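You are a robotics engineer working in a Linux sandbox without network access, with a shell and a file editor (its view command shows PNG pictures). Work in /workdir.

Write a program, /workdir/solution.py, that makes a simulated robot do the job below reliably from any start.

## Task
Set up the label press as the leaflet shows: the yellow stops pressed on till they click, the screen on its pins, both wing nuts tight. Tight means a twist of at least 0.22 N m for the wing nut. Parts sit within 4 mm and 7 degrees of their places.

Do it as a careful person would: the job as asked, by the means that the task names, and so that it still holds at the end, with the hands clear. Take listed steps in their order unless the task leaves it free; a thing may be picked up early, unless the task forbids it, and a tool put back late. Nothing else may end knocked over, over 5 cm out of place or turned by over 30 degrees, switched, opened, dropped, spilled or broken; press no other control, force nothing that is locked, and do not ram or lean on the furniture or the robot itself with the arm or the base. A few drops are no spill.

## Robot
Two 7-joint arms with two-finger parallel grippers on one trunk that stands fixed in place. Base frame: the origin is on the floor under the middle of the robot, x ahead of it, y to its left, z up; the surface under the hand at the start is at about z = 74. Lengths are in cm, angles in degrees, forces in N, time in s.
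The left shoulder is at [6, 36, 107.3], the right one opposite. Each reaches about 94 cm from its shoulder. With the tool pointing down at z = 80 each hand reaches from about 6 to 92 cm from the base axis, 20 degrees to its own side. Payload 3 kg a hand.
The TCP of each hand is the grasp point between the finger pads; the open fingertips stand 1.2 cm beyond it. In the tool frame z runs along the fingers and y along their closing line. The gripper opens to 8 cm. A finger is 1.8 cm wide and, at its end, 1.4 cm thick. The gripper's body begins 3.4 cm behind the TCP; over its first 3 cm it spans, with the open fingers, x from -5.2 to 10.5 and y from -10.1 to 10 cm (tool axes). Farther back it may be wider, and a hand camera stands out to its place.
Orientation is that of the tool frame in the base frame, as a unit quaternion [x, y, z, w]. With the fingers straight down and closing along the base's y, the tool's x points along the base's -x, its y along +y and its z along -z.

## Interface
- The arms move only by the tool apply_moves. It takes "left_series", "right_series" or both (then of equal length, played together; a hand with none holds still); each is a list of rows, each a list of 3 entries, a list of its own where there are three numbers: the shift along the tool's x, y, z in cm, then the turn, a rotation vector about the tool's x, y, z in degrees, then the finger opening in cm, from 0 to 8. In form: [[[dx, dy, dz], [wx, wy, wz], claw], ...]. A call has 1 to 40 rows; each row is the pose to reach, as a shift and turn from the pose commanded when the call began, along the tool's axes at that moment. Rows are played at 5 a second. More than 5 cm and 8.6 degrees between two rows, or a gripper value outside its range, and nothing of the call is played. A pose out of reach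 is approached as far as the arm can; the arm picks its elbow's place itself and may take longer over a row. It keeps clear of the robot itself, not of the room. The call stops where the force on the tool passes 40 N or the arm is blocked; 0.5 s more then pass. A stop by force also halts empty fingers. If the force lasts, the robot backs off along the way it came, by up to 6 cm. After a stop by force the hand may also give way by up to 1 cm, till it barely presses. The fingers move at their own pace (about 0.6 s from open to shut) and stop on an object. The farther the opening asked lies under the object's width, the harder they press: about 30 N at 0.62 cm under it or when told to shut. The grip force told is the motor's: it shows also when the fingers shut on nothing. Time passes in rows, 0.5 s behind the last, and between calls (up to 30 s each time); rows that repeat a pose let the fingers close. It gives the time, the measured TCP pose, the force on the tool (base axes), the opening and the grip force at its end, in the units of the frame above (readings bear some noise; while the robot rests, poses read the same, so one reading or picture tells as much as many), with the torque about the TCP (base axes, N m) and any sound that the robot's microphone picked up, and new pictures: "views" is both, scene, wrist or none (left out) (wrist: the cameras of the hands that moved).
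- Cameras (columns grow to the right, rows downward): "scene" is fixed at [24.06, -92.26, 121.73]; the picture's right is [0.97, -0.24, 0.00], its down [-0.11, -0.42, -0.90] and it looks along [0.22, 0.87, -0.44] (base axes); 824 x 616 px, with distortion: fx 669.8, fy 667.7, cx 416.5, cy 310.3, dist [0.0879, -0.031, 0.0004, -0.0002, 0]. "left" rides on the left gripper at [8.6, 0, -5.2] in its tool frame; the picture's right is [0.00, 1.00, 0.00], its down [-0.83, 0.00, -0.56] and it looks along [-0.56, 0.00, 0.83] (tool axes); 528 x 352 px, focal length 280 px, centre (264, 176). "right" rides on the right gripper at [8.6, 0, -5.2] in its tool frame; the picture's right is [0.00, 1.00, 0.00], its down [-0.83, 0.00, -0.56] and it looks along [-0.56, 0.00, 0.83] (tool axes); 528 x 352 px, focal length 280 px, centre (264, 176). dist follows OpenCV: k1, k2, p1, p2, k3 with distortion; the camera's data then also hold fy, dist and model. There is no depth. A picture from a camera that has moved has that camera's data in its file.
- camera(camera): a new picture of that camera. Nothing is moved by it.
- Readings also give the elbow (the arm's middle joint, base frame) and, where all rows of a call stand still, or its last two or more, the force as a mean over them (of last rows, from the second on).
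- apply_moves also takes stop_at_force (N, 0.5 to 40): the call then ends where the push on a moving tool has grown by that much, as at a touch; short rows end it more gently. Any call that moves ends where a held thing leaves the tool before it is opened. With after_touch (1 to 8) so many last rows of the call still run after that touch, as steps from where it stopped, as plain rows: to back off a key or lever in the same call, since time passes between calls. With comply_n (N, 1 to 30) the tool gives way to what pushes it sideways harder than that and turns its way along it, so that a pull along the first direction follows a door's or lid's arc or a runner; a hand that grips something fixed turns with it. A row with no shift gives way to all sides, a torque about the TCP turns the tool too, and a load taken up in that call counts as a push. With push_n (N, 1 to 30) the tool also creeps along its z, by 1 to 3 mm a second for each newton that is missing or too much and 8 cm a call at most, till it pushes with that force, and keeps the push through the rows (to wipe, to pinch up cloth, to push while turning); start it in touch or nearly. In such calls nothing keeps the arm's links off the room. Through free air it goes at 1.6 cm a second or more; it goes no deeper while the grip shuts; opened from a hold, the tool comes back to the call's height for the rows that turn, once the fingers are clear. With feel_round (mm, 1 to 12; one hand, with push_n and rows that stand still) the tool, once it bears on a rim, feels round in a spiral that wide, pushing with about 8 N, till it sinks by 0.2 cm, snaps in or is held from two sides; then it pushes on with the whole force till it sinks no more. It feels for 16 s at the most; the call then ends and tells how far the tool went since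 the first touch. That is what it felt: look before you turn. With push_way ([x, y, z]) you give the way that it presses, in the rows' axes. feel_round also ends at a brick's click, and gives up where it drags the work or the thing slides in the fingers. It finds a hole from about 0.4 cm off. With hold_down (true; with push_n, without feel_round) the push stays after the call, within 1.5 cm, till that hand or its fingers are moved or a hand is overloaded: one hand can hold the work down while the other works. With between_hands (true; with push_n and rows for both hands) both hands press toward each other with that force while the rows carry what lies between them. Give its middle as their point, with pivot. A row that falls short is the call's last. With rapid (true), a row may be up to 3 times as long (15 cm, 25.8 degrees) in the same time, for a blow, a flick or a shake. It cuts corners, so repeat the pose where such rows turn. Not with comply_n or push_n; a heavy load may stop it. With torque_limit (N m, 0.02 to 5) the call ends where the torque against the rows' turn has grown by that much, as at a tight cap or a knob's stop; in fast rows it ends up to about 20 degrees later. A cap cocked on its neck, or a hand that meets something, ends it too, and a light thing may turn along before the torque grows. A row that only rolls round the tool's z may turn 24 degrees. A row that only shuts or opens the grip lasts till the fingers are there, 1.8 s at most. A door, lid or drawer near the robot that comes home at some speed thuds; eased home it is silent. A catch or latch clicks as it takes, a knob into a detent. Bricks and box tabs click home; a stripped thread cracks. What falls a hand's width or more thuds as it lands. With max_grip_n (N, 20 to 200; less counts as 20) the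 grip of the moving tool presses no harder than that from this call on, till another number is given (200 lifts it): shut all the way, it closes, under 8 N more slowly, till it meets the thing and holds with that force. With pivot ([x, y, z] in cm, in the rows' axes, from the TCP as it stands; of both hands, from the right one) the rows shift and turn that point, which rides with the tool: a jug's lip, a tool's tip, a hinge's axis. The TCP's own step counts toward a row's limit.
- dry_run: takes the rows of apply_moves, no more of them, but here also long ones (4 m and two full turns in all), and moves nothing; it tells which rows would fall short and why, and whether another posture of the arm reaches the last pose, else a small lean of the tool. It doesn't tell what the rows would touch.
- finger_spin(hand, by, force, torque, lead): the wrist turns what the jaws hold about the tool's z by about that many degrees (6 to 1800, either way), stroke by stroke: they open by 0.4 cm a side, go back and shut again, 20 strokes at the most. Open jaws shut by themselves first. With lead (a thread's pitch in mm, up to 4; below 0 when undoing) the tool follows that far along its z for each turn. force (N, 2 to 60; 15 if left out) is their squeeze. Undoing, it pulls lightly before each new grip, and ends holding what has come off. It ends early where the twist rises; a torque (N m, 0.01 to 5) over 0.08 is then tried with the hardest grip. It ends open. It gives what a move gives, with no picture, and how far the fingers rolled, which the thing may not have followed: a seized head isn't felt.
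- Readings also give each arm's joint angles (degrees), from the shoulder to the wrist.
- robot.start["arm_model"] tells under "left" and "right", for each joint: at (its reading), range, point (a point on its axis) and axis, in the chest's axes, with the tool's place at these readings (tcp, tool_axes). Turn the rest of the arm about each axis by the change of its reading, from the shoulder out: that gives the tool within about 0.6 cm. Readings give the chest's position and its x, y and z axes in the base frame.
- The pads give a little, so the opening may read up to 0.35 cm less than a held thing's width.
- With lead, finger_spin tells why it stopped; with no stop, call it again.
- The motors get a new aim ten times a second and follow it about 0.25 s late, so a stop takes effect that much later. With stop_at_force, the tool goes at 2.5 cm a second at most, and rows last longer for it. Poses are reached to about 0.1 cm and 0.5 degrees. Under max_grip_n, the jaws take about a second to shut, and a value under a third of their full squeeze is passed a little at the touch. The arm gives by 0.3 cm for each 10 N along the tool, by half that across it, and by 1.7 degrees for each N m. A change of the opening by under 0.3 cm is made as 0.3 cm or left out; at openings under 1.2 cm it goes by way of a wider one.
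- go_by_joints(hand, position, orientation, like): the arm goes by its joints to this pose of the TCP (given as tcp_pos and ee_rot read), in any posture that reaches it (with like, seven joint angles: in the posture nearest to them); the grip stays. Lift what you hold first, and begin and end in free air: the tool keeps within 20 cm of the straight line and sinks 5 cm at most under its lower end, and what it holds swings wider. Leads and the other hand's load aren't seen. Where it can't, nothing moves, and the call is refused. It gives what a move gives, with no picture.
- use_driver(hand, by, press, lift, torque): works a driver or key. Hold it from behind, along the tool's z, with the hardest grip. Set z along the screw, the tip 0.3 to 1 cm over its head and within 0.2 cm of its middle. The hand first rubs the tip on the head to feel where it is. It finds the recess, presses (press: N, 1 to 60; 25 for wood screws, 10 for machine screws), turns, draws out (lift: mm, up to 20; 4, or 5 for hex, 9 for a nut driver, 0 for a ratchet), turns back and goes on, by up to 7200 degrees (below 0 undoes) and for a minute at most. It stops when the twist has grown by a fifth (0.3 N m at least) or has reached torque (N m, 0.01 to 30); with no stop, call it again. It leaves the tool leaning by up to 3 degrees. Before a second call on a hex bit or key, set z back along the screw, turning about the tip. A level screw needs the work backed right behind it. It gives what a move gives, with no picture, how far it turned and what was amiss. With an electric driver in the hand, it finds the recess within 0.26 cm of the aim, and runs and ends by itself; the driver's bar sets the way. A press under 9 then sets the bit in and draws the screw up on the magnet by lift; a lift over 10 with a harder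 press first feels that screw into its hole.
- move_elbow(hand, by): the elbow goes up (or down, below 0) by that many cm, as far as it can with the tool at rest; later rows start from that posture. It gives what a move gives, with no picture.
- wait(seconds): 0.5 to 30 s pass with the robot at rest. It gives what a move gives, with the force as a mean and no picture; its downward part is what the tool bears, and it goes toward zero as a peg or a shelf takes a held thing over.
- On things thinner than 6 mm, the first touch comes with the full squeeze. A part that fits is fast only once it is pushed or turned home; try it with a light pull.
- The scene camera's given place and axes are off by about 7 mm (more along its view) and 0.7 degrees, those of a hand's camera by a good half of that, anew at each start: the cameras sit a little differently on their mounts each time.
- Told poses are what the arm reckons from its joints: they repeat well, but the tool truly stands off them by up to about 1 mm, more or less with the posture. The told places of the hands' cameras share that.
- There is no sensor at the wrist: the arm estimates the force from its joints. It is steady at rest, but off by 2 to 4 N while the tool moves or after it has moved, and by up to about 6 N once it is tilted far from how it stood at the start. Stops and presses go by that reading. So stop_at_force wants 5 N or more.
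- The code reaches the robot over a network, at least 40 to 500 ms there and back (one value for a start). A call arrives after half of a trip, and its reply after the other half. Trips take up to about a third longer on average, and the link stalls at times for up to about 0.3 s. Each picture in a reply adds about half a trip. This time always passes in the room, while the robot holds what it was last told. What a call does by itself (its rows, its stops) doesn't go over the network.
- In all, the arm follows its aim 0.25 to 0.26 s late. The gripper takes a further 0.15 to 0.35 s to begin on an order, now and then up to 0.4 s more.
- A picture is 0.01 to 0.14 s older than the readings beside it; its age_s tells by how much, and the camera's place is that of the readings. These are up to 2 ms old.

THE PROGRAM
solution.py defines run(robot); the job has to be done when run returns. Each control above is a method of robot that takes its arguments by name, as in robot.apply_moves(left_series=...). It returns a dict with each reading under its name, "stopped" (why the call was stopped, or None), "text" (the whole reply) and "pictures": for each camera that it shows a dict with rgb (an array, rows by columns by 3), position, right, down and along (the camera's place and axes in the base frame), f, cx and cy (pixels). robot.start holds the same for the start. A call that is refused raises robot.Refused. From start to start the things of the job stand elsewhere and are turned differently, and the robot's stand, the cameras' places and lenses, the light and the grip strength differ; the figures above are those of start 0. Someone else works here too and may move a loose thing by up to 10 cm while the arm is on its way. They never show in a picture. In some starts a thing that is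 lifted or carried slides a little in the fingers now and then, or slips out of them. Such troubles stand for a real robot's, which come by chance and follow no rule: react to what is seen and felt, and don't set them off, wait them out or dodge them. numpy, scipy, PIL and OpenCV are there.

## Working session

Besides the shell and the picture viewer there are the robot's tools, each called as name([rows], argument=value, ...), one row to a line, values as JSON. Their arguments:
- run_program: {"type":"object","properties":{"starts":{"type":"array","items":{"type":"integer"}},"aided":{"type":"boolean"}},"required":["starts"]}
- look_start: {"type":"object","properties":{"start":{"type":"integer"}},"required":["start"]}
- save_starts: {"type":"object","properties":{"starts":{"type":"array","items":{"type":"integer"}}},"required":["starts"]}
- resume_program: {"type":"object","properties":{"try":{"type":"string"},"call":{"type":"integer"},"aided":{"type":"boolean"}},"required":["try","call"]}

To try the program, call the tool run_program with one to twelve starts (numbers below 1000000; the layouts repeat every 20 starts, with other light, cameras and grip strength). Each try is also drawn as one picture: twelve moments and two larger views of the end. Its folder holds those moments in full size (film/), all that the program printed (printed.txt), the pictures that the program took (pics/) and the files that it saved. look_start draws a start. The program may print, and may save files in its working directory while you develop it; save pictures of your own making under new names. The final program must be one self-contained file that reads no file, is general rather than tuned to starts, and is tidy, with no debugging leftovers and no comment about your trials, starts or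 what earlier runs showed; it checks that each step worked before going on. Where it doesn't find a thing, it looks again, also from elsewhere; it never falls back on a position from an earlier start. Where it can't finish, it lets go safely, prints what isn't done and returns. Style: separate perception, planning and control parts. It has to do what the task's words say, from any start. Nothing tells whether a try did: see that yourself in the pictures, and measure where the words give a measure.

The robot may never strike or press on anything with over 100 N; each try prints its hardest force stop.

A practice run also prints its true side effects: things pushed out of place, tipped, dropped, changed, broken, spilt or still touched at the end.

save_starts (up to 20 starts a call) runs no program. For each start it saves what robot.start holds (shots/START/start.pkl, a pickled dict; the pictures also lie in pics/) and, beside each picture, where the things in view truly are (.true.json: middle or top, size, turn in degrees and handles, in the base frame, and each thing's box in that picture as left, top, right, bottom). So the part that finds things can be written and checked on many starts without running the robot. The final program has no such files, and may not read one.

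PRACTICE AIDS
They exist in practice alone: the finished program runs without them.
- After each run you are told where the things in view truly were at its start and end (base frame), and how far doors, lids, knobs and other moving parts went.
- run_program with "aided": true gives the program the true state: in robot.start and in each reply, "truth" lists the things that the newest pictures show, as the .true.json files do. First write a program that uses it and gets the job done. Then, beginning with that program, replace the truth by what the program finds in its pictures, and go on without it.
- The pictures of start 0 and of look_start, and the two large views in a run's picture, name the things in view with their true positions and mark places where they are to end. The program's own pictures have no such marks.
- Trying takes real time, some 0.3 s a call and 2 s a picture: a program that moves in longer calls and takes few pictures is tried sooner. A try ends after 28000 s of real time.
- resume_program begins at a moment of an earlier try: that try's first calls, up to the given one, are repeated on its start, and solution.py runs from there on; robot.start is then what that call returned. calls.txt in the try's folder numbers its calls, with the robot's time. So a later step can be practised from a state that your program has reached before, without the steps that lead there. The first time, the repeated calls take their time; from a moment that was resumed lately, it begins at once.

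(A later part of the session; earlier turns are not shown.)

```bash
cd /workdir && cat src/30_perception.py src/32_detection.py src/34_calibration.py
```

```text
# ======================================================================================
# Perception
# ======================================================================================

class Camera:
    """What has been learnt about a hand's camera at this start."""

    def __init__(self):
        self.correction = np.eye(4)
        self.bias = np.eye(4)
        self.table_colour = None


class View:
    """A picture from a hand's camera."""

    def __init__(self, picture, camera, opening):
        self.picture, self.camera, self.opening, self.load = picture, camera, opening, []
        self.rgb = np.asarray(picture["rgb"])
        self.size = np.array(self.rgb.shape[1::-1])
        self.focal = picture["f"]
        self.centre = np.array([picture["cx"], picture["cy"]]) - 0.5
        self.told = shift(*picture["position"])
        self.told[:3, :3] = Rotation.from_matrix(np.c_[picture["right"], picture["down"], picture["along"]]).as_matrix()

    def renewed(self):
        """The same picture, for use after its camera was corrected."""
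        return View(self.picture, self.camera, self.opening)

    @cached_property
    def contrast(self):
        root = np.sqrt(self.rgb.astype(np.float32) + 8)
        return cv2.GaussianBlur(2 * root - root.mean(2, keepdims=True), (0, 0), 0.6)

    @property
    def tints(self):
        red, green, blue = np.moveaxis(np.log(cv2.GaussianBlur(self.rgb.astype(np.float32), (0, 0), 0.7) + 6), 2, 0)
        return np.dstack([red - green, blue - green, green])

    @cached_property
    def masks(self):
        return {colour: mask.astype(np.float16) for colour, mask in colour_masks(self).items()}

    @cached_property
    def rays(self):
        """The way in which each pixel looks."""
        pixels = np.dstack(np.meshgrid(*map(np.arange, self.size)))
        return (np.dstack([(pixels - self.centre) / self.focal, np.ones(pixels.shape[:2])]) @ self.pose[:3, :3].T).astype(np.float32)

    @cached_property
    def weight(self):
        """How finely each pixel shows the table: 1 from 30 cm."""
        nearness = np.maximum(-self.rays[..., 2], 0) * 30 / (self.pose[2, 3] - TABLE)
        return nearness ** 2 * (nearness > 0.4)

    @property
    def pose(self):
        return self.camera.bias @ self.told @ self.camera.correction

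    @property
    def tool(self):
        return self.camera.bias @ self.told @ inverse(MOUNT)

    def project(self, points):
        """The pixels of these points, and their depths."""
        local = carry(inverse(self.pose), points)
        return self.centre + self.focal * local[..., :2] / np.maximum(local[..., 2:], 0.1), local[..., 2]

    def shows(self, pixels, depths, border=0):
        return (depths > 2) & (pixels >= border).all(-1) & (pixels <= self.size - 1 - border).all(-1)

    def cover(self, shape, pose):
        """The pixels that a shape fills."""
        mask = np.zeros(self.rgb.shape[:2], np.uint8)
        for solid in shape.solids:
            pixels, depths = self.project(carry(pose, solid.corners))
            if depths.min() < 1 < depths.max():
                pixels, depths = self.project(carry(pose, solid.outline(solid.corners[0], 0.5)[:, :3]))
            pixels = pixels[depths > 1]
            if len(pixels) > 2:
                cv2.fillConvexPoly(mask, cv2.convexHull(np.round(pixels * 8).astype(np.int32)), 1, shift=3)
        return mask > 0

    @cached_property
    def finger_cover(self):
        return self.cover(fingers(self.opening, 0.25), self.tool)


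# ---- Fitting a shape to the edges in pictures ----

class EdgeScan:
    """The picture's contrast across each visible edge point of a shape."""

    STEP = 0.5

    def __init__(self, view, shape, pose, reach, blockers):
        eye = view.pose[:3, 3]
        own_eye = carry(inverse(pose), eye)
        outline = shape.outline(own_eye)
        points = carry(pose, outline[:, :3])
        pixels, depths = view.project(points)
        tangents = view.project(points + 0.01 * outline[:, 3:] @ pose[:3, :3].T)[0] - pixels
        keep = view.shows(pixels, depths, 4) & (np.linalg.norm(tangents, axis=1) * depths > 0.0025 * view.focal)
        load = [body for body in view.load if body[0] is not shape]
        for other, other_pose in [(shape, pose), (fingers(view.opening, 0.08), view.tool), *load, *blockers]:
            back = inverse(other_pose)
            if keep.any():
                keep[keep] = ~other.hides(carry(back, points[keep]), carry(back, eye))
        self.count = int(keep.sum())
        if not self.count:
            return
        points, pixels, depths, tangents = points[keep], pixels[keep], depths[keep], unit(tangents[keep])
        self.pixels, self.tangents, normals = pixels, tangents, np.c_[-tangents[:, 1], tangents[:, 0]]
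        slope = np.c_[normals * view.focal, -(normals * (pixels - view.centre)).sum(1)] / depths[:, None]
        slope = slope @ view.pose[:3, :3].T
        self.jacobian = np.c_[slope, np.radians(np.cross(points - pose[:3, 3], slope))]
        offsets = np.arange(-reach - 1, reach + 1.01, self.STEP)
        lanes = []
        for lane in (-1, 0, 1):
            grid = ((pixels + lane * tangents)[:, None] + offsets[:, None] * normals[:, None]).astype(np.float32)
            lanes.append(cv2.remap(view.contrast, grid[..., 0], grid[..., 1], cv2.INTER_CUBIC, None, cv2.BORDER_REPLICATE))
        profile = sum(lanes) / 3
        self.offsets = offsets[1:-1]
        self.across = np.linalg.norm(profile[:, 2:] - profile[:, :-2], axis=2)
        self.along = np.linalg.norm(lanes[2] - lanes[0], axis=2)[:, 1:-1] / 2

    def votes(self, twists):
        """How well the edges would be met after each of these small moves."""
        response = np.sqrt(np.clip((self.across - self.along - 0.15) / 2.5, 0, 1))
        response = ndimage.gaussian_filter1d(response, 1.5, axis=1)
        columns = np.round((twists @ self.jacobian.T - self.offsets[0]) / self.STEP).astype(int)
        return response[np.arange(self.count), np.clip(columns, 0, len(self.offsets) - 1)].sum(1)

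    def matches(self):
        """For each point: the offset of the likeliest edge, and how clear that edge is."""
        strength = self.across
        peaks = (strength[:, 1:-1] >= strength[:, 2:]) & (strength[:, 1:-1] > strength[:, :-2])
        merit = peaks * strength[:, 1:-1] * np.exp(-0.5 * (self.offsets[1:-1] / (0.6 * self.offsets[-2])) ** 2)
        rows, best = np.arange(self.count), merit.argmax(1) + 1
        before, peak, after = strength[rows, best - 1], strength[rows, best], strength[rows, best + 1]
        nudge = np.clip(0.5 * (before - after) / np.minimum(before - 2 * peak + after, -1e-6), -1, 1)
        clarity = np.clip((peak - 0.5 * self.along[rows, best] - 0.3) / 1.2, 0, 1) * peaks.any(1)
        return self.offsets[best] + self.STEP * nudge, clarity


def twisted(pose, twist):
    """The pose after a shift and a turn about its own origin, both along the base's axes."""
    result = turn(*twist[3:]) @ pose
    result[:3, 3] = pose[:3, 3] + twist[:3]
    return result


def freedom(x=0.0, y=0.0, z=0.0, tilt=0.0, yaw=0.0):
    """The ways in which a fit may move, each as far as is to be expected."""
    ways = np.diag([x, y, z, tilt, tilt, yaw])
    return ways[ways.any(1)]


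def scan_edges(views, shape, pose, reach, blockers):
    scans = [EdgeScan(view, shape, pose, reach, blockers) for view in views]
    return [scan for scan in scans if scan.count]


def borrowed_share(views, shape, pose, blockers):
    """How much of a shape's outline runs along the edges of things that are known already."""
    borrowed = []
    for view in views:
        for own in scan_edges([view], shape, pose, 1, blockers):
            shared = np.zeros(own.count, bool)
            for known in (scan for other in blockers for scan in scan_edges([view], *other, 1, blockers)):
                ways = own.pixels[:, None] - known.pixels
                aside = ways[..., 0] * known.tangents[:, 1] - ways[..., 1] * known.tangents[:, 0]
                shared |= ((np.abs(aside) < 1.5) & (np.linalg.norm(ways, axis=2) < 9) & (np.abs(own.tangents @ known.tangents.T) > 0.98)).any(1)
            borrowed += list(shared)
    return sum(borrowed) / max(1, len(borrowed))


def search_pose(views, shape, pose, ways, blockers=()):
    """The best pose on a grid that spans up to three ways."""
    scans = scan_edges(views, shape, pose, 2, blockers)
    if not scans:
        return pose
    spans = np.max([np.abs(scan.jacobian @ ways.T).max(0) for scan in scans], axis=0)
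    axes = [np.linspace(-1, 1, 2 * int(np.clip(span / 1.3, 1, 10)) + 1) for span in spans]
    steps = np.array(list(itertools.product(*axes)))
    scans = scan_edges(views, shape, pose, int(min(np.linalg.norm(spans), 50)) + 3, blockers)
    votes = sum(scan.votes(steps @ ways) for scan in scans) * (1 - 0.03 * (steps ** 2).sum(1))
    return twisted(pose, steps[votes.argmax()] @ ways)


def fit_pose(views, shape, pose, ways, blockers=(), reaches=(4, 3, 2, 2)):
    """The pose that puts the shape's edges on those in the pictures, and the share of them that were met."""
    total, quality = np.zeros(len(ways)), 0.0
    for reach in reaches:
        scans = scan_edges(views, shape, pose, reach, blockers)
        if sum(scan.count for scan in scans) < 8:
            return pose, 0.0
        jacobian = np.vstack([scan.jacobian for scan in scans]) @ ways.T
        offsets, clarity = np.hstack([scan.matches() for scan in scans])
        step = np.zeros(len(ways))
        for _ in range(8):
            weights = clarity / (1 + ((offsets - jacobian @ step) / (0.3 * reach)) ** 2) ** 2
            normal = jacobian.T @ (jacobian * weights[:, None]) + np.eye(len(ways))
            step = np.linalg.solve(normal, jacobian.T @ (weights * offsets) - total)
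        total += step
        pose = twisted(pose, step @ ways)
        quality = np.mean((np.abs(offsets - jacobian @ step) < 1) * np.minimum(1, 2 * clarity))
    return pose, float(quality)



# ---- Colours ----

def table_colour(views):
    """The table's colour for one camera, as the logarithms of red / green, blue / green and green."""
    pixels = np.vstack([view.tints[::4, ::4][~view.finger_cover[::4, ::4]] for view in views])
    blueness = pixels[:, 1] - pixels[:, 0]
    pixels = pixels[(blueness > 0.03) & (blueness < 0.6) & (pixels[:, 0] < 0.03) & (pixels[:, 1] > -0.02) & (pixels[:, 2] > 4)]
    return np.median(pixels, axis=0)


def ramp(values, start, end):
    return np.clip((values - start) / (end - start), 0, 1)


def colour_masks(view):
    """How surely each pixel has each of the colours that matter."""
    red, blue, light = np.moveaxis(view.tints - view.camera.table_colour.astype(np.float32), 2, 0)
    warmth = red - blue
    table = ramp(np.abs(warmth), 0.16, 0.08) * ramp(np.abs(red + blue), 0.16, 0.08) * ramp(light, -1.1, -0.8)
    yellow = ramp(blue + 1.3 * red, -0.2, -0.36) * ramp(blue, -0.45, -0.65) * ramp(red, -0.05, 0.05)
    glare = ramp(view.rgb[..., 0].astype(np.float32), 238, 250)
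    glint = np.maximum(ramp(light, 0.2, 0.35), glare) * ramp(warmth, 0.1, 0.2) * ramp(red, 0.3, 0.22)
    return {
        "table": table,
        "other": 1 - table,
        "red": ramp(red + 0.8 * blue, 0.25, 0.4) * ramp(red, 0.35, 0.5),
        "wood": ramp(blue, -0.25, -0.35) * ramp(red + 0.12 * glare, 0.15, 0.25) * ramp(red + 0.8 * blue, 0.4, 0.25) * (1 - yellow),
        "yellow": yellow,
        "brass": np.maximum(yellow, glint),
        "green": ramp(red, -0.2, -0.35) * ramp(blue, 0.1, 0.0),
        "pale": ramp(warmth, 0.06, 0.12) * ramp(warmth, 0.62, 0.5) * ramp(light, -0.7, -0.4) * ramp(red, -0.05, 0.0),
        "dark": np.maximum(ramp(light, -0.6, -0.9), ramp(red, 0.02, 0.07) * ramp(light, 0.0, -0.25))
                * ramp(warmth, 0.4, 0.27) * ramp(red, -0.2, -0.1),
    }


# ---- Finding things in a chart of the table ----

class Chart:
    """Views laid over each other on a grid, as seen from above."""

    def __init__(self, views, low, high, cell, blockers=()):
        self.views, self.low, self.cell = views, np.array(low, float), cell
        self.weights = [view.weight * ~np.any([view.finger_cover] + [view.cover(*blocker) for blocker in blockers], axis=0)
                        for view in views]
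        self.size = np.ceil((np.array(high) - low) / cell).astype(int)
        self.points = self.low + cell * np.dstack(np.meshgrid(*map(np.arange, self.size)))
        self.layers = {}
        self.allowed = np.ones(self.size[::-1], bool)

    def keep_within(self, polygon, margin):
        inside = cv2.fillConvexPoly(np.zeros(self.allowed.shape, np.uint8), np.int32((polygon - self.low) / self.cell), 1)
        self.allowed = cv2.distanceTransform(inside, cv2.DIST_L2, 3) * self.cell > margin

    def lay(self, view, image, height):
        """A picture as it falls on the level plane at this height."""
        back = inverse(view.pose)
        lens = np.array([[view.focal, 0, view.centre[0]], [0, view.focal, view.centre[1]], [0, 0, 1]])
        plane = np.c_[back[:3, :2] * self.cell, carry(back, (*self.low, height))]
        return cv2.warpPerspective(image.astype(np.float32), lens @ plane, tuple(self.size),
                                   flags=cv2.INTER_LINEAR | cv2.WARP_INVERSE_MAP)

    def layer(self, colour, height):
        """The share of the views that show this colour at each cell, and how well the cell is seen."""
        if (colour, height) not in self.layers:
            seen = sum(self.lay(view, weight, height) for view, weight in zip(self.views, self.weights))
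            shown = sum(self.lay(view, weight * view.masks[colour], height) for view, weight in zip(self.views, self.weights))
            self.layers[colour, height] = shown / (seen + 1e-3), seen
        return self.layers[colour, height]

    def stencil(self, patch, yaw):
        """A patch's inside and the halo round it."""
        corners = patch.polygon @ turn(z=yaw)[:2, :2].T / self.cell
        half = int(np.abs(corners).max() + patch.halo / self.cell) + 2
        inside = np.zeros((2 * half + 1,) * 2, np.uint8)
        cv2.fillPoly(inside, [np.round((corners + half) * 16).astype(np.int32)], 1, shift=4)
        gap = cv2.distanceTransform(1 - inside, cv2.DIST_L2, 3) * self.cell
        return inside.astype(np.float32), ((gap > 0.4 * patch.halo) & (gap <= patch.halo)).astype(np.float32)

    def score(self, patches, support, yaw):
        total = 0.0
        for patch in patches:
            layer = self.layer(patch.colour, support + patch.height)[0]
            inside, halo = self.stencil(patch, yaw)
            total = total + cv2.filter2D(layer, -1, inside / inside.sum() - halo / max(1, halo.sum()), borderType=cv2.BORDER_CONSTANT)
        return total / len(patches)

    def find(self, patches, support, yaws, spacing, count=6, least=0.3):
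        """The best places for a thing with these patches: (score, pose)."""
        scores = np.array([self.score(patches, support, yaw) for yaw in yaws])
        best, found = scores.max(0) * self.allowed, []
        while len(found) < count and best.max() > least:
            cell = np.unravel_index(best.argmax(), best.shape)
            found.append((best[cell], flat_pose(*self.points[cell], support, yaws[scores[(slice(None), *cell)].argmax()])))
            best[np.linalg.norm(self.points - self.points[cell], axis=2) < spacing] = 0
        return found


# ---- How a camera sits on its hand ----

def small_pose(values):
    return shift(*values[:3]) @ turn(*values[3:])


def pose_error(pose):
    return np.r_[pose[:3, 3], rotation_vector(pose)]


def sight_press(view, press, rough):
    """Where a single view shows the press, or None."""
    for height in (0, -0.7, 0.7, -1.4, 1.4, -2.1, 2.1) if rough else (0,):
        guess = search_pose([view], PRESS, shift(z=height) @ press, freedom(1.8, 1.8, yaw=2.5)) if rough else press
        pose, quality = fit_pose([view], PRESS, guess, freedom(1, 1, 1, 1.5, 1.5), reaches=(7, 5, 3, 2, 2) if rough else (4, 2, 2))
        if quality > 0.6:
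            return pose
    return None


def calibrate(camera, views, press):
    """Corrects the camera by its views of the press from many sides. Gives the press's pose, or None if they disagree."""
    middle = shift(3, 0, 2)
    for rough in (True, False, False):
        poses = [sight_press(view, press, rough) for view in views]
        sightings = [(view.told, inverse(view.pose) @ pose @ middle) for view, pose in zip(views, poses) if pose is not None]
        if len(sightings) < 4:
            return None
        level = flat_pose(*press[:2, 3], TABLE, heading(press[:, 0]))

        def errors(values):
            back, correction = inverse(level @ small_pose(values[6:]) @ middle), small_pose(values[:6])
            misses = [pose_error(back @ told @ correction @ seen) / [0.03, 0.03, 0.03, 0.1, 0.1, 0.07] for told, seen in sightings]
            return np.r_[np.ravel(misses), values / [0.6, 0.6, 1.0, 0.8, 0.8, 0.8, 5, 5, 0.08, 0.1, 0.1, 10]]

        result = least_squares(errors, np.zeros(12), loss="soft_l1", f_scale=1.5)
        camera.correction, press = small_pose(result.x[:6]), level @ small_pose(result.x[6:])
    return press if np.median(np.abs(result.fun)) < 2 else None
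```

```bash
cd /workdir && cat src/35_scene.py src/36_in_hand.py src/40_planning.py
```

```text
# ---- The whole table ----

def hole_evidence(views, shape, pose, blockers):
    """Above 0 where the views show the shape's holes, below 0 where they show none in their places."""
    total = 0.0
    for view, (x, y, z, radius) in itertools.product(views, shape.rims):
        eye = view.pose[:3, 3]
        way = carry(inverse(pose), eye) - (x, y, z)
        facing = unit(way)[2] * np.sign(z - shape.middle[2])
        points = carry(pose, np.c_[np.vstack([circle(0.45 * radius, 8), circle(1.45 * radius, 8)]) + (x, y), np.full(16, z)])
        pixels, depths = view.project(points)
        if facing < 0.25 or not view.shows(pixels, depths, 2).all():
            continue
        if any(other.hides(carry(inverse(place), points), carry(inverse(place), eye)).any()
               for other, place in [(fingers(view.opening, 0.1), view.tool), *blockers]):
            continue
        light = np.log(ndimage.map_coordinates(view.rgb[..., 1].astype(np.float32), pixels.T[::-1], order=1) + 6)
        darkness = np.median(light[8:]) - light[:8].mean()
        total += (30 * facing / np.linalg.norm(way)) ** 2 * np.clip(darkness / 0.1 - 1, -1, 2)
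    return total


def orient(thing, views, blockers):
    """Turns a thing round where its holes show at the other end."""
    shape, reverse = thing.kind.shape, thing.kind.reverse
    if reverse is not None:
        thing.certainty += hole_evidence(views, shape, thing.pose, blockers) - hole_evidence(views, shape, thing.pose @ reverse, blockers)
        if thing.certainty < 0:
            thing.pose, thing.certainty = thing.pose @ reverse, -thing.certainty


class Scene:
    """The press, the table round it and the things on both."""

    ORDER = (LEAFLETS, SCREENS, BARS, TRAYS, WASHERS, BLOCKS, PLATENS, POTS, SQUEEGEES, WEIGHTS, RESTS, STOPS, NUTS)
    LEVELS = (0.4, 1.5, 2.6, 3.7, 4.7, 5.8, 6.8)
    SURE, CLEAR = 0.3, 0.55

    def __init__(self, press):
        self.press, self.things, self.clutter = press, [], []
        self.low, self.high = press[:2, 3] - (26, 68), press[:2, 3] + (52, 68)
        self.edge = rectangle(*zip(self.low, self.high))
        self.bare = np.zeros((0, 2))

    def forget(self, thing):
        self.things = [other for other in self.things if other is not thing]

    def rule_out(self, spot):
        """Notes that something unknown stands on the table here."""
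        self.bare = self.bare[np.linalg.norm(self.bare - spot[:2], axis=1) > 10]

    def bodies(self, *left_out):
        return [(PRESS, self.press)] + [thing.body for thing in self.things if thing not in left_out]

    def loose(self, kind):
        return [thing for thing in self.things if thing.kind is kind and not thing.seat]

    def occupant(self, seat):
        return next((thing for thing in self.things if thing.seat is seat), None)

    def neighbours(self, thing, reach):
        """The loose parts near a thing, the nearest first."""
        gaps = {other: np.linalg.norm(other.middle - thing.middle) - other.kind.shape.radius
                for other in self.things if other is not thing and other.kind.grips and not other.seat}
        return [other for other in sorted(gaps, key=gaps.get) if gaps[other] < reach]

    def missing(self, kind):
        return kind.count - sum(thing.kind is kind for thing in self.things)

    def is_new(self, thing):
        """False where a thing of its kind is known to be already."""
        return all(np.linalg.norm(thing.middle - other.middle) > 0.45 * thing.kind.shape.radius
                   for other in self.things if other.kind is thing.kind)

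    def margin(self, point):
        """How far a point lies inside the table's edge."""
        return cv2.pointPolygonTest(self.edge.astype(np.float32), (float(point[0]), float(point[1])), True)

    def read_table(self, views):
        """The table's edge, and the points on it that have bare table all round."""
        chart = Chart(views, self.low, self.high, 0.5)
        bare = (chart.layer("table", TABLE)[0] > 0.6).astype(np.uint8)
        labels = ndimage.label(cv2.morphologyEx(bare, cv2.MORPH_OPEN, np.ones((5, 5))))[0]
        table = labels == np.bincount(labels[labels > 0]).argmax()
        self.edge = cv2.convexHull(chart.points[table].astype(np.float32))[:, 0]
        table = cv2.morphologyEx(bare, cv2.MORPH_CLOSE, np.ones((7, 7)))
        self.bare = chart.points[::4, ::4][cv2.distanceTransform(table, cv2.DIST_L2, 3)[::4, ::4] * chart.cell > 3]

    def read_clutter(self, views):
        """Whatever else stands on the table, and all that lies beyond what was seen of it, as tall blocks."""
        chart = Chart(views, self.low, self.high, 0.5, self.bodies())
        filled = np.minimum(*[cv2.GaussianBlur(chart.layer("other", TABLE + height)[0], (0, 0), 2) for height in (0, 1)]) > 0.55
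        chart.keep_within(self.edge, 1)
        filled = cv2.morphologyEx(np.uint8(filled & chart.allowed), cv2.MORPH_OPEN, np.ones((5, 7)))
        outlines = cv2.findContours(cv2.dilate(filled, np.ones((5, 5))), cv2.RETR_EXTERNAL, cv2.CHAIN_APPROX_SIMPLE)[0]
        polygons = [cv2.convexHull(outline)[:, 0] * chart.cell + self.low for outline in outlines]
        polygons.append(rectangle((self.edge[:, 0].max() - 2, self.high[0] + 1), (self.low[1], self.high[1])))
        self.clutter = [(Shape([Prism(polygon, 0, 13)]), shift(z=TABLE)) for polygon in polygons]

    def chart(self, kind, views, low, high, blockers):
        chart = Chart(views, low, high, 0.5 if kind.shape.radius > 4 else 0.25, blockers)
        chart.keep_within(self.edge, kind.shape.radius / 4)
        return chart

    def on_table(self, kind, views, low, high):
        """Things of this kind that the views show on the table or the tray and that are not known yet, the likeliest first."""
        beneath = [thing for thing in self.things if (thing.kind, kind) in ((BARS, TRAYS), (TRAYS, WASHERS), (TRAYS, BARS))]
        chart = self.chart(kind, views, low, high, self.bodies(*beneath))
        found = find_things(chart, kind, [TABLE + height for height in kind.supports], self.bodies(), self.missing(kind))
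        for thing in found:
            if kind is WASHERS and beneath and not thing.askew:
                thing.pose[:3, :3] = beneath[0].pose[:3, :3]
        return [thing for thing in found if all(shape.distance(carry(inverse(pose), thing.middle)) > 0 for shape, pose in self.bodies(*beneath))]

    def on_others(self, kind, views, low, high):
        """Fits of a thing of this kind that has fallen onto the press or another part."""
        guesses = []
        for level in TABLE + np.array(self.LEVELS):
            higher = [(Shape([solid]), pose) for shape, pose in self.bodies() for solid in shape.solids
                      if shape is kind.shape or carry(pose, solid.corners)[:, 2].max() > level + 0.7]
            guesses += [guess for guess in likely_poses(self.chart(kind, views, low, high, higher), kind, level, 3)
                        if gaps_to(self.bodies(), kind, guess[1]).min() < 1.2]
        found = [settle_freely(views_of(views, carry(pose, kind.shape.middle), 4), kind, pose, self.bodies())
                 for _, pose in sorted(guesses, key=lambda guess: -guess[0])[:16]]
        found = sorted(filter(self.is_new, found), key=lambda thing: -thing.quality)
        if found and found[0].quality > self.CLEAR:
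            return found
        seat = next(seat for seat in SEATS if seat.kind is kind and not self.occupant(seat))
        cocked = [Thing(kind, shift(z=share * seat.guided) @ self.press @ seat.pose) for share in (0.1, 0.6)]
        best = max((tumble(views, thing, self.bodies()) for thing in found[:3] + cocked), key=lambda thing: thing.quality)
        return found + [best, tumble(views, best, self.bodies())]

    def on_bar(self, views):
        """Fits of a washer all over the clamp bar, where its colour does not stand out."""
        spots = [carry(thing.pose, (x, y, BAR.corners[:, 2].max())) for thing in self.things if thing.kind is BARS
                 for x in (-1.7, 0, 1.7) for y in spread(-6.4, 6.4, 1.6)]
        found = [settle(views_of(views, spot, 4), Thing(WASHERS, shift(*spot)), self.bodies(), 0.9) for spot in spots]
        return [settle_freely(views_of(views, thing.middle, 4), WASHERS, thing.pose, self.bodies())
                for thing in sorted(filter(self.is_new, found), key=lambda thing: -thing.quality)[:3]]

    def search(self, kind, views, around, reach):
        """The likeliest thing of this kind near a point, or None."""
        window = around[:2] - reach, around[:2] + reach
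        found = self.on_table(kind, views, *window)
        if not found or found[0].quality < self.CLEAR:
            found += self.on_others(kind, views, *window) + (self.on_bar(views) if kind is WASHERS else [])
        return max(filter(self.is_new, found), key=lambda thing: thing.quality - 0.1 * thing.askew, default=None)

    def add(self, thing, views):
        """True if the thing was seen well enough to count on it."""
        if thing and thing.quality > self.SURE and self.missing(thing.kind):
            orient(thing, views, self.bodies())
            self.things.append(thing)
        return thing in self.things

    def survey(self, views):
        """Finds everything anew that is not yet fitted. A nut can pass for a stop, so a doubtful stop comes last."""
        self.things = [thing for thing in self.things if thing.seat]
        self.read_table(views)
        for kind, least in [(kind, self.CLEAR * (kind is STOPS)) for kind in self.ORDER] + [(STOPS, 0)]:
            for thing in self.on_table(kind, views, self.low, self.high) if self.missing(kind) else []:
                if thing.quality > least:
                    self.add(thing, views)
        self.read_clutter(views)


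# ---- A thing between the fingers ----

def pose_in_hand(view, shape, guess, slack):
    """Where a view shows a held thing, in the tool frame, and how well. It can sink between the pads and swing in them."""
    y, z = view.tool[:3, 1:3].T
    pose, swing = view.tool @ guess, min(6.0, 24 / shape.radius)
    ways = np.array([np.r_[slack * z, 0, 0, 0], np.r_[np.cross(np.radians(swing * y), pose[:3, 3] - view.tool[:3, 3]), swing * y]])
    pose, quality = fit_pose([view], shape, search_pose([view], shape, pose, ways), 0.3 * ways, reaches=(4, 3, 2, 2))
    return inverse(view.tool) @ pose, quality


def has_slid(first, later, shape, pose):
    """True if a held thing has surely moved in the tool frame from one view to a later one."""
    before, clarity = pose_in_hand(first, shape, pose, 0.2)
    after, quality = pose_in_hand(later, shape, before, 0.2)
    if quality < 0.8 * clarity:
        for sunk, swung in itertools.product((-0.7, 0, 0.7, 1.4), (0, 8, -8, 16, -16)):
            option = pose_in_hand(later, shape, shift(z=sunk) @ turn(y=swung) @ before, 0.4)
            if option[1] > quality + 0.1:
                after, quality = option
    moved = min(np.linalg.norm(carry(after, shape.corners) - carry(old, shape.corners), axis=1).max() for old in (before, pose))
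    return moved > 0.4 and quality > 0.6 * clarity

# ======================================================================================
# Planning
# ======================================================================================

def tool_yaw(pose):
    return heading([pose[..., 1, 1] - pose[..., 0, 0], -pose[..., 1, 0] - pose[..., 0, 1]])


def split_turn(pose):
    """A tool's orientation as a heading and, after it, a lean (a level rotation vector)."""
    yaw = tool_yaw(pose)
    return yaw, rotation_vector(turn(z=-yaw) @ pose @ inverse(DOWN))


def tool_pose(position, yaw=0.0, pitch=0.0, roll=0.0):
    """The fingers point down and the camera looks along the heading. Pitch raises the camera's side."""
    return flat_pose(*position, yaw) @ turn(roll, pitch) @ DOWN


def viewing_pose(target, distance, yaw=0.0, pitch=0.0):
    """The tool's pose that has the target in the middle of its camera's picture."""
    return tool_pose(target, yaw, pitch) @ turn(*rotation_vector(MOUNT)) @ shift(z=-distance) @ inverse(MOUNT)


def path_between(start, goal, yaw_change=None, step=4.0, swing=7.5):
    """Poses along a straight way, easing in and out."""
    (yaw, lean), (goal_yaw, goal_lean) = split_turn(start), split_turn(goal)
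    yaw_change = wrap(goal_yaw - yaw) if yaw_change is None else yaw_change
    way = goal[:3, 3] - start[:3, 3]
    rows = max(np.linalg.norm(way) / step, np.hypot(yaw_change, 1.3 * np.linalg.norm(goal_lean - lean)) / swing)
    count = int(np.ceil(rows + 1e-6))
    speeds = np.ones(count) if count < 3 else np.r_[0.35, 0.7, np.ones(count - 2), 0.7, 0.35]
    return [tool_pose(start[:3, 3] + share * way, yaw + share * yaw_change) @ DOWN @ turn(*(lean + share * (goal_lean - lean))) @ DOWN
            for share in np.cumsum(speeds) / speeds.sum()]


class Kinematics:
    """An arm's joints, with the wrist's ranges narrowed so that it never flips over. It works on many postures at once."""

    def __init__(self, model, chest):
        self.rest = np.array(model["at"], float)
        self.low, self.high = np.array(model["range"], float).T
        self.points = carry(chest, model["point"])
        self.axes = unit(np.array(model["axis"], float) @ chest[:3, :3].T)
        tool = shift(*model["tcp"])
        tool[:3, :3] = Rotation.from_matrix(np.array(model["tool_axes"], float).T).as_matrix()
        self.tool = chest @ tool
        self.shoulder, self.middle, self.clockwise = self.points[0], (self.low + self.high) / 2, -np.sign(self.axes[6, 2])
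        self.low[4:6], self.high[4] = (-100, -4), 100
        self.cross = np.cross(np.eye(3), self.axes[:, None])

    def links(self, joints):
        """How far each link has moved from its rest, as poses."""
        angles = np.radians(joints - self.rest)[..., None, None]
        turns = np.eye(3) + np.sin(angles) * self.cross + (1 - np.cos(angles)) * self.cross @ self.cross
        links = np.tile(np.eye(4), (len(joints), 7, 1, 1))
        links[..., :3, :3] = turns
        links[..., :3, 3] = self.points - (turns @ self.points[..., None])[..., 0]
        for joint in range(1, 7):
            links[:, joint] = links[:, joint - 1] @ links[:, joint]
        return links

    def bearing(self, pose):
        return heading((pose[..., :3, 3] - self.shoulder).T)

    def within(self, point, nearest, farthest):
        """The point, brought within these level distances of the shoulder."""
        away = point[:2] - self.shoulder[:2]
        return np.r_[self.shoulder[:2] + unit(away) * np.clip(np.linalg.norm(away), nearest, farthest), point[2]]

    def winding(self, pose):
        """How far clockwise the last joint stands from its middle, for this pose's heading with the tool pointing down."""
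        change = tool_yaw(pose) - tool_yaw(self.tool) - self.bearing(pose) + self.bearing(self.tool)
        return wrap((self.rest[6] - self.middle[6]) * self.clockwise - change)

    def yaw_change(self, start, goal):
        """The turn between two poses that keeps the last joint clear of its ends."""
        return self.winding(start) - self.winding(goal) + self.bearing(goal) - self.bearing(start)

    def postures(self, poses):
        """Elbow-up joint angles for these poses, and the room (degrees) that each leaves to the joints' ends."""
        poses = np.array(poses)
        joints = np.tile([0, 15, 0, 120, 0, 45, 0.0], (len(poses), 1))
        joints[:, 0] = self.bearing(poses) * np.sign(self.axes[0, 2])
        joints[:, 6] = self.middle[6] + self.winding(poses) * self.clockwise
        ease = np.array([1, 1, 0.3, 1, 1, 1, 1])
        for _ in range(24):
            links = self.links(joints)
            tools = links[:, 6] @ self.tool
            axes = (links[..., :3, :3] @ self.axes[..., None])[..., 0]
            points = (links[..., :3, :3] @ self.points[..., None])[..., 0] + links[..., :3, 3]
            twist = Rotation.from_matrix(poses[:, :3, :3] @ tools[:, :3, :3].transpose(0, 2, 1)).as_rotvec()
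            error = np.c_[(poses[:, :3, 3] - tools[:, :3, 3]) / 30, twist]
            jacobian = np.concatenate([np.cross(axes, tools[:, None, :3, 3] - points) / 30, axes], axis=2)
            eased = jacobian * ease[:, None]
            gram = jacobian.transpose(0, 2, 1) @ eased + 0.002 * np.eye(6)
            step = np.degrees(eased @ np.linalg.solve(gram, error[..., None]))[..., 0]
            joints += step / np.maximum(1, np.abs(step).max(1, keepdims=True) / 15)
            joints[:, 3] = np.maximum(joints[:, 3], 28)
        room = np.minimum(joints - self.low, self.high - joints).min(1)
        room = np.minimum(room, 2 * (joints[:, 3] - 28))
        return joints, np.where(np.linalg.norm(error, axis=1) < 0.015, room, -1.0)
```

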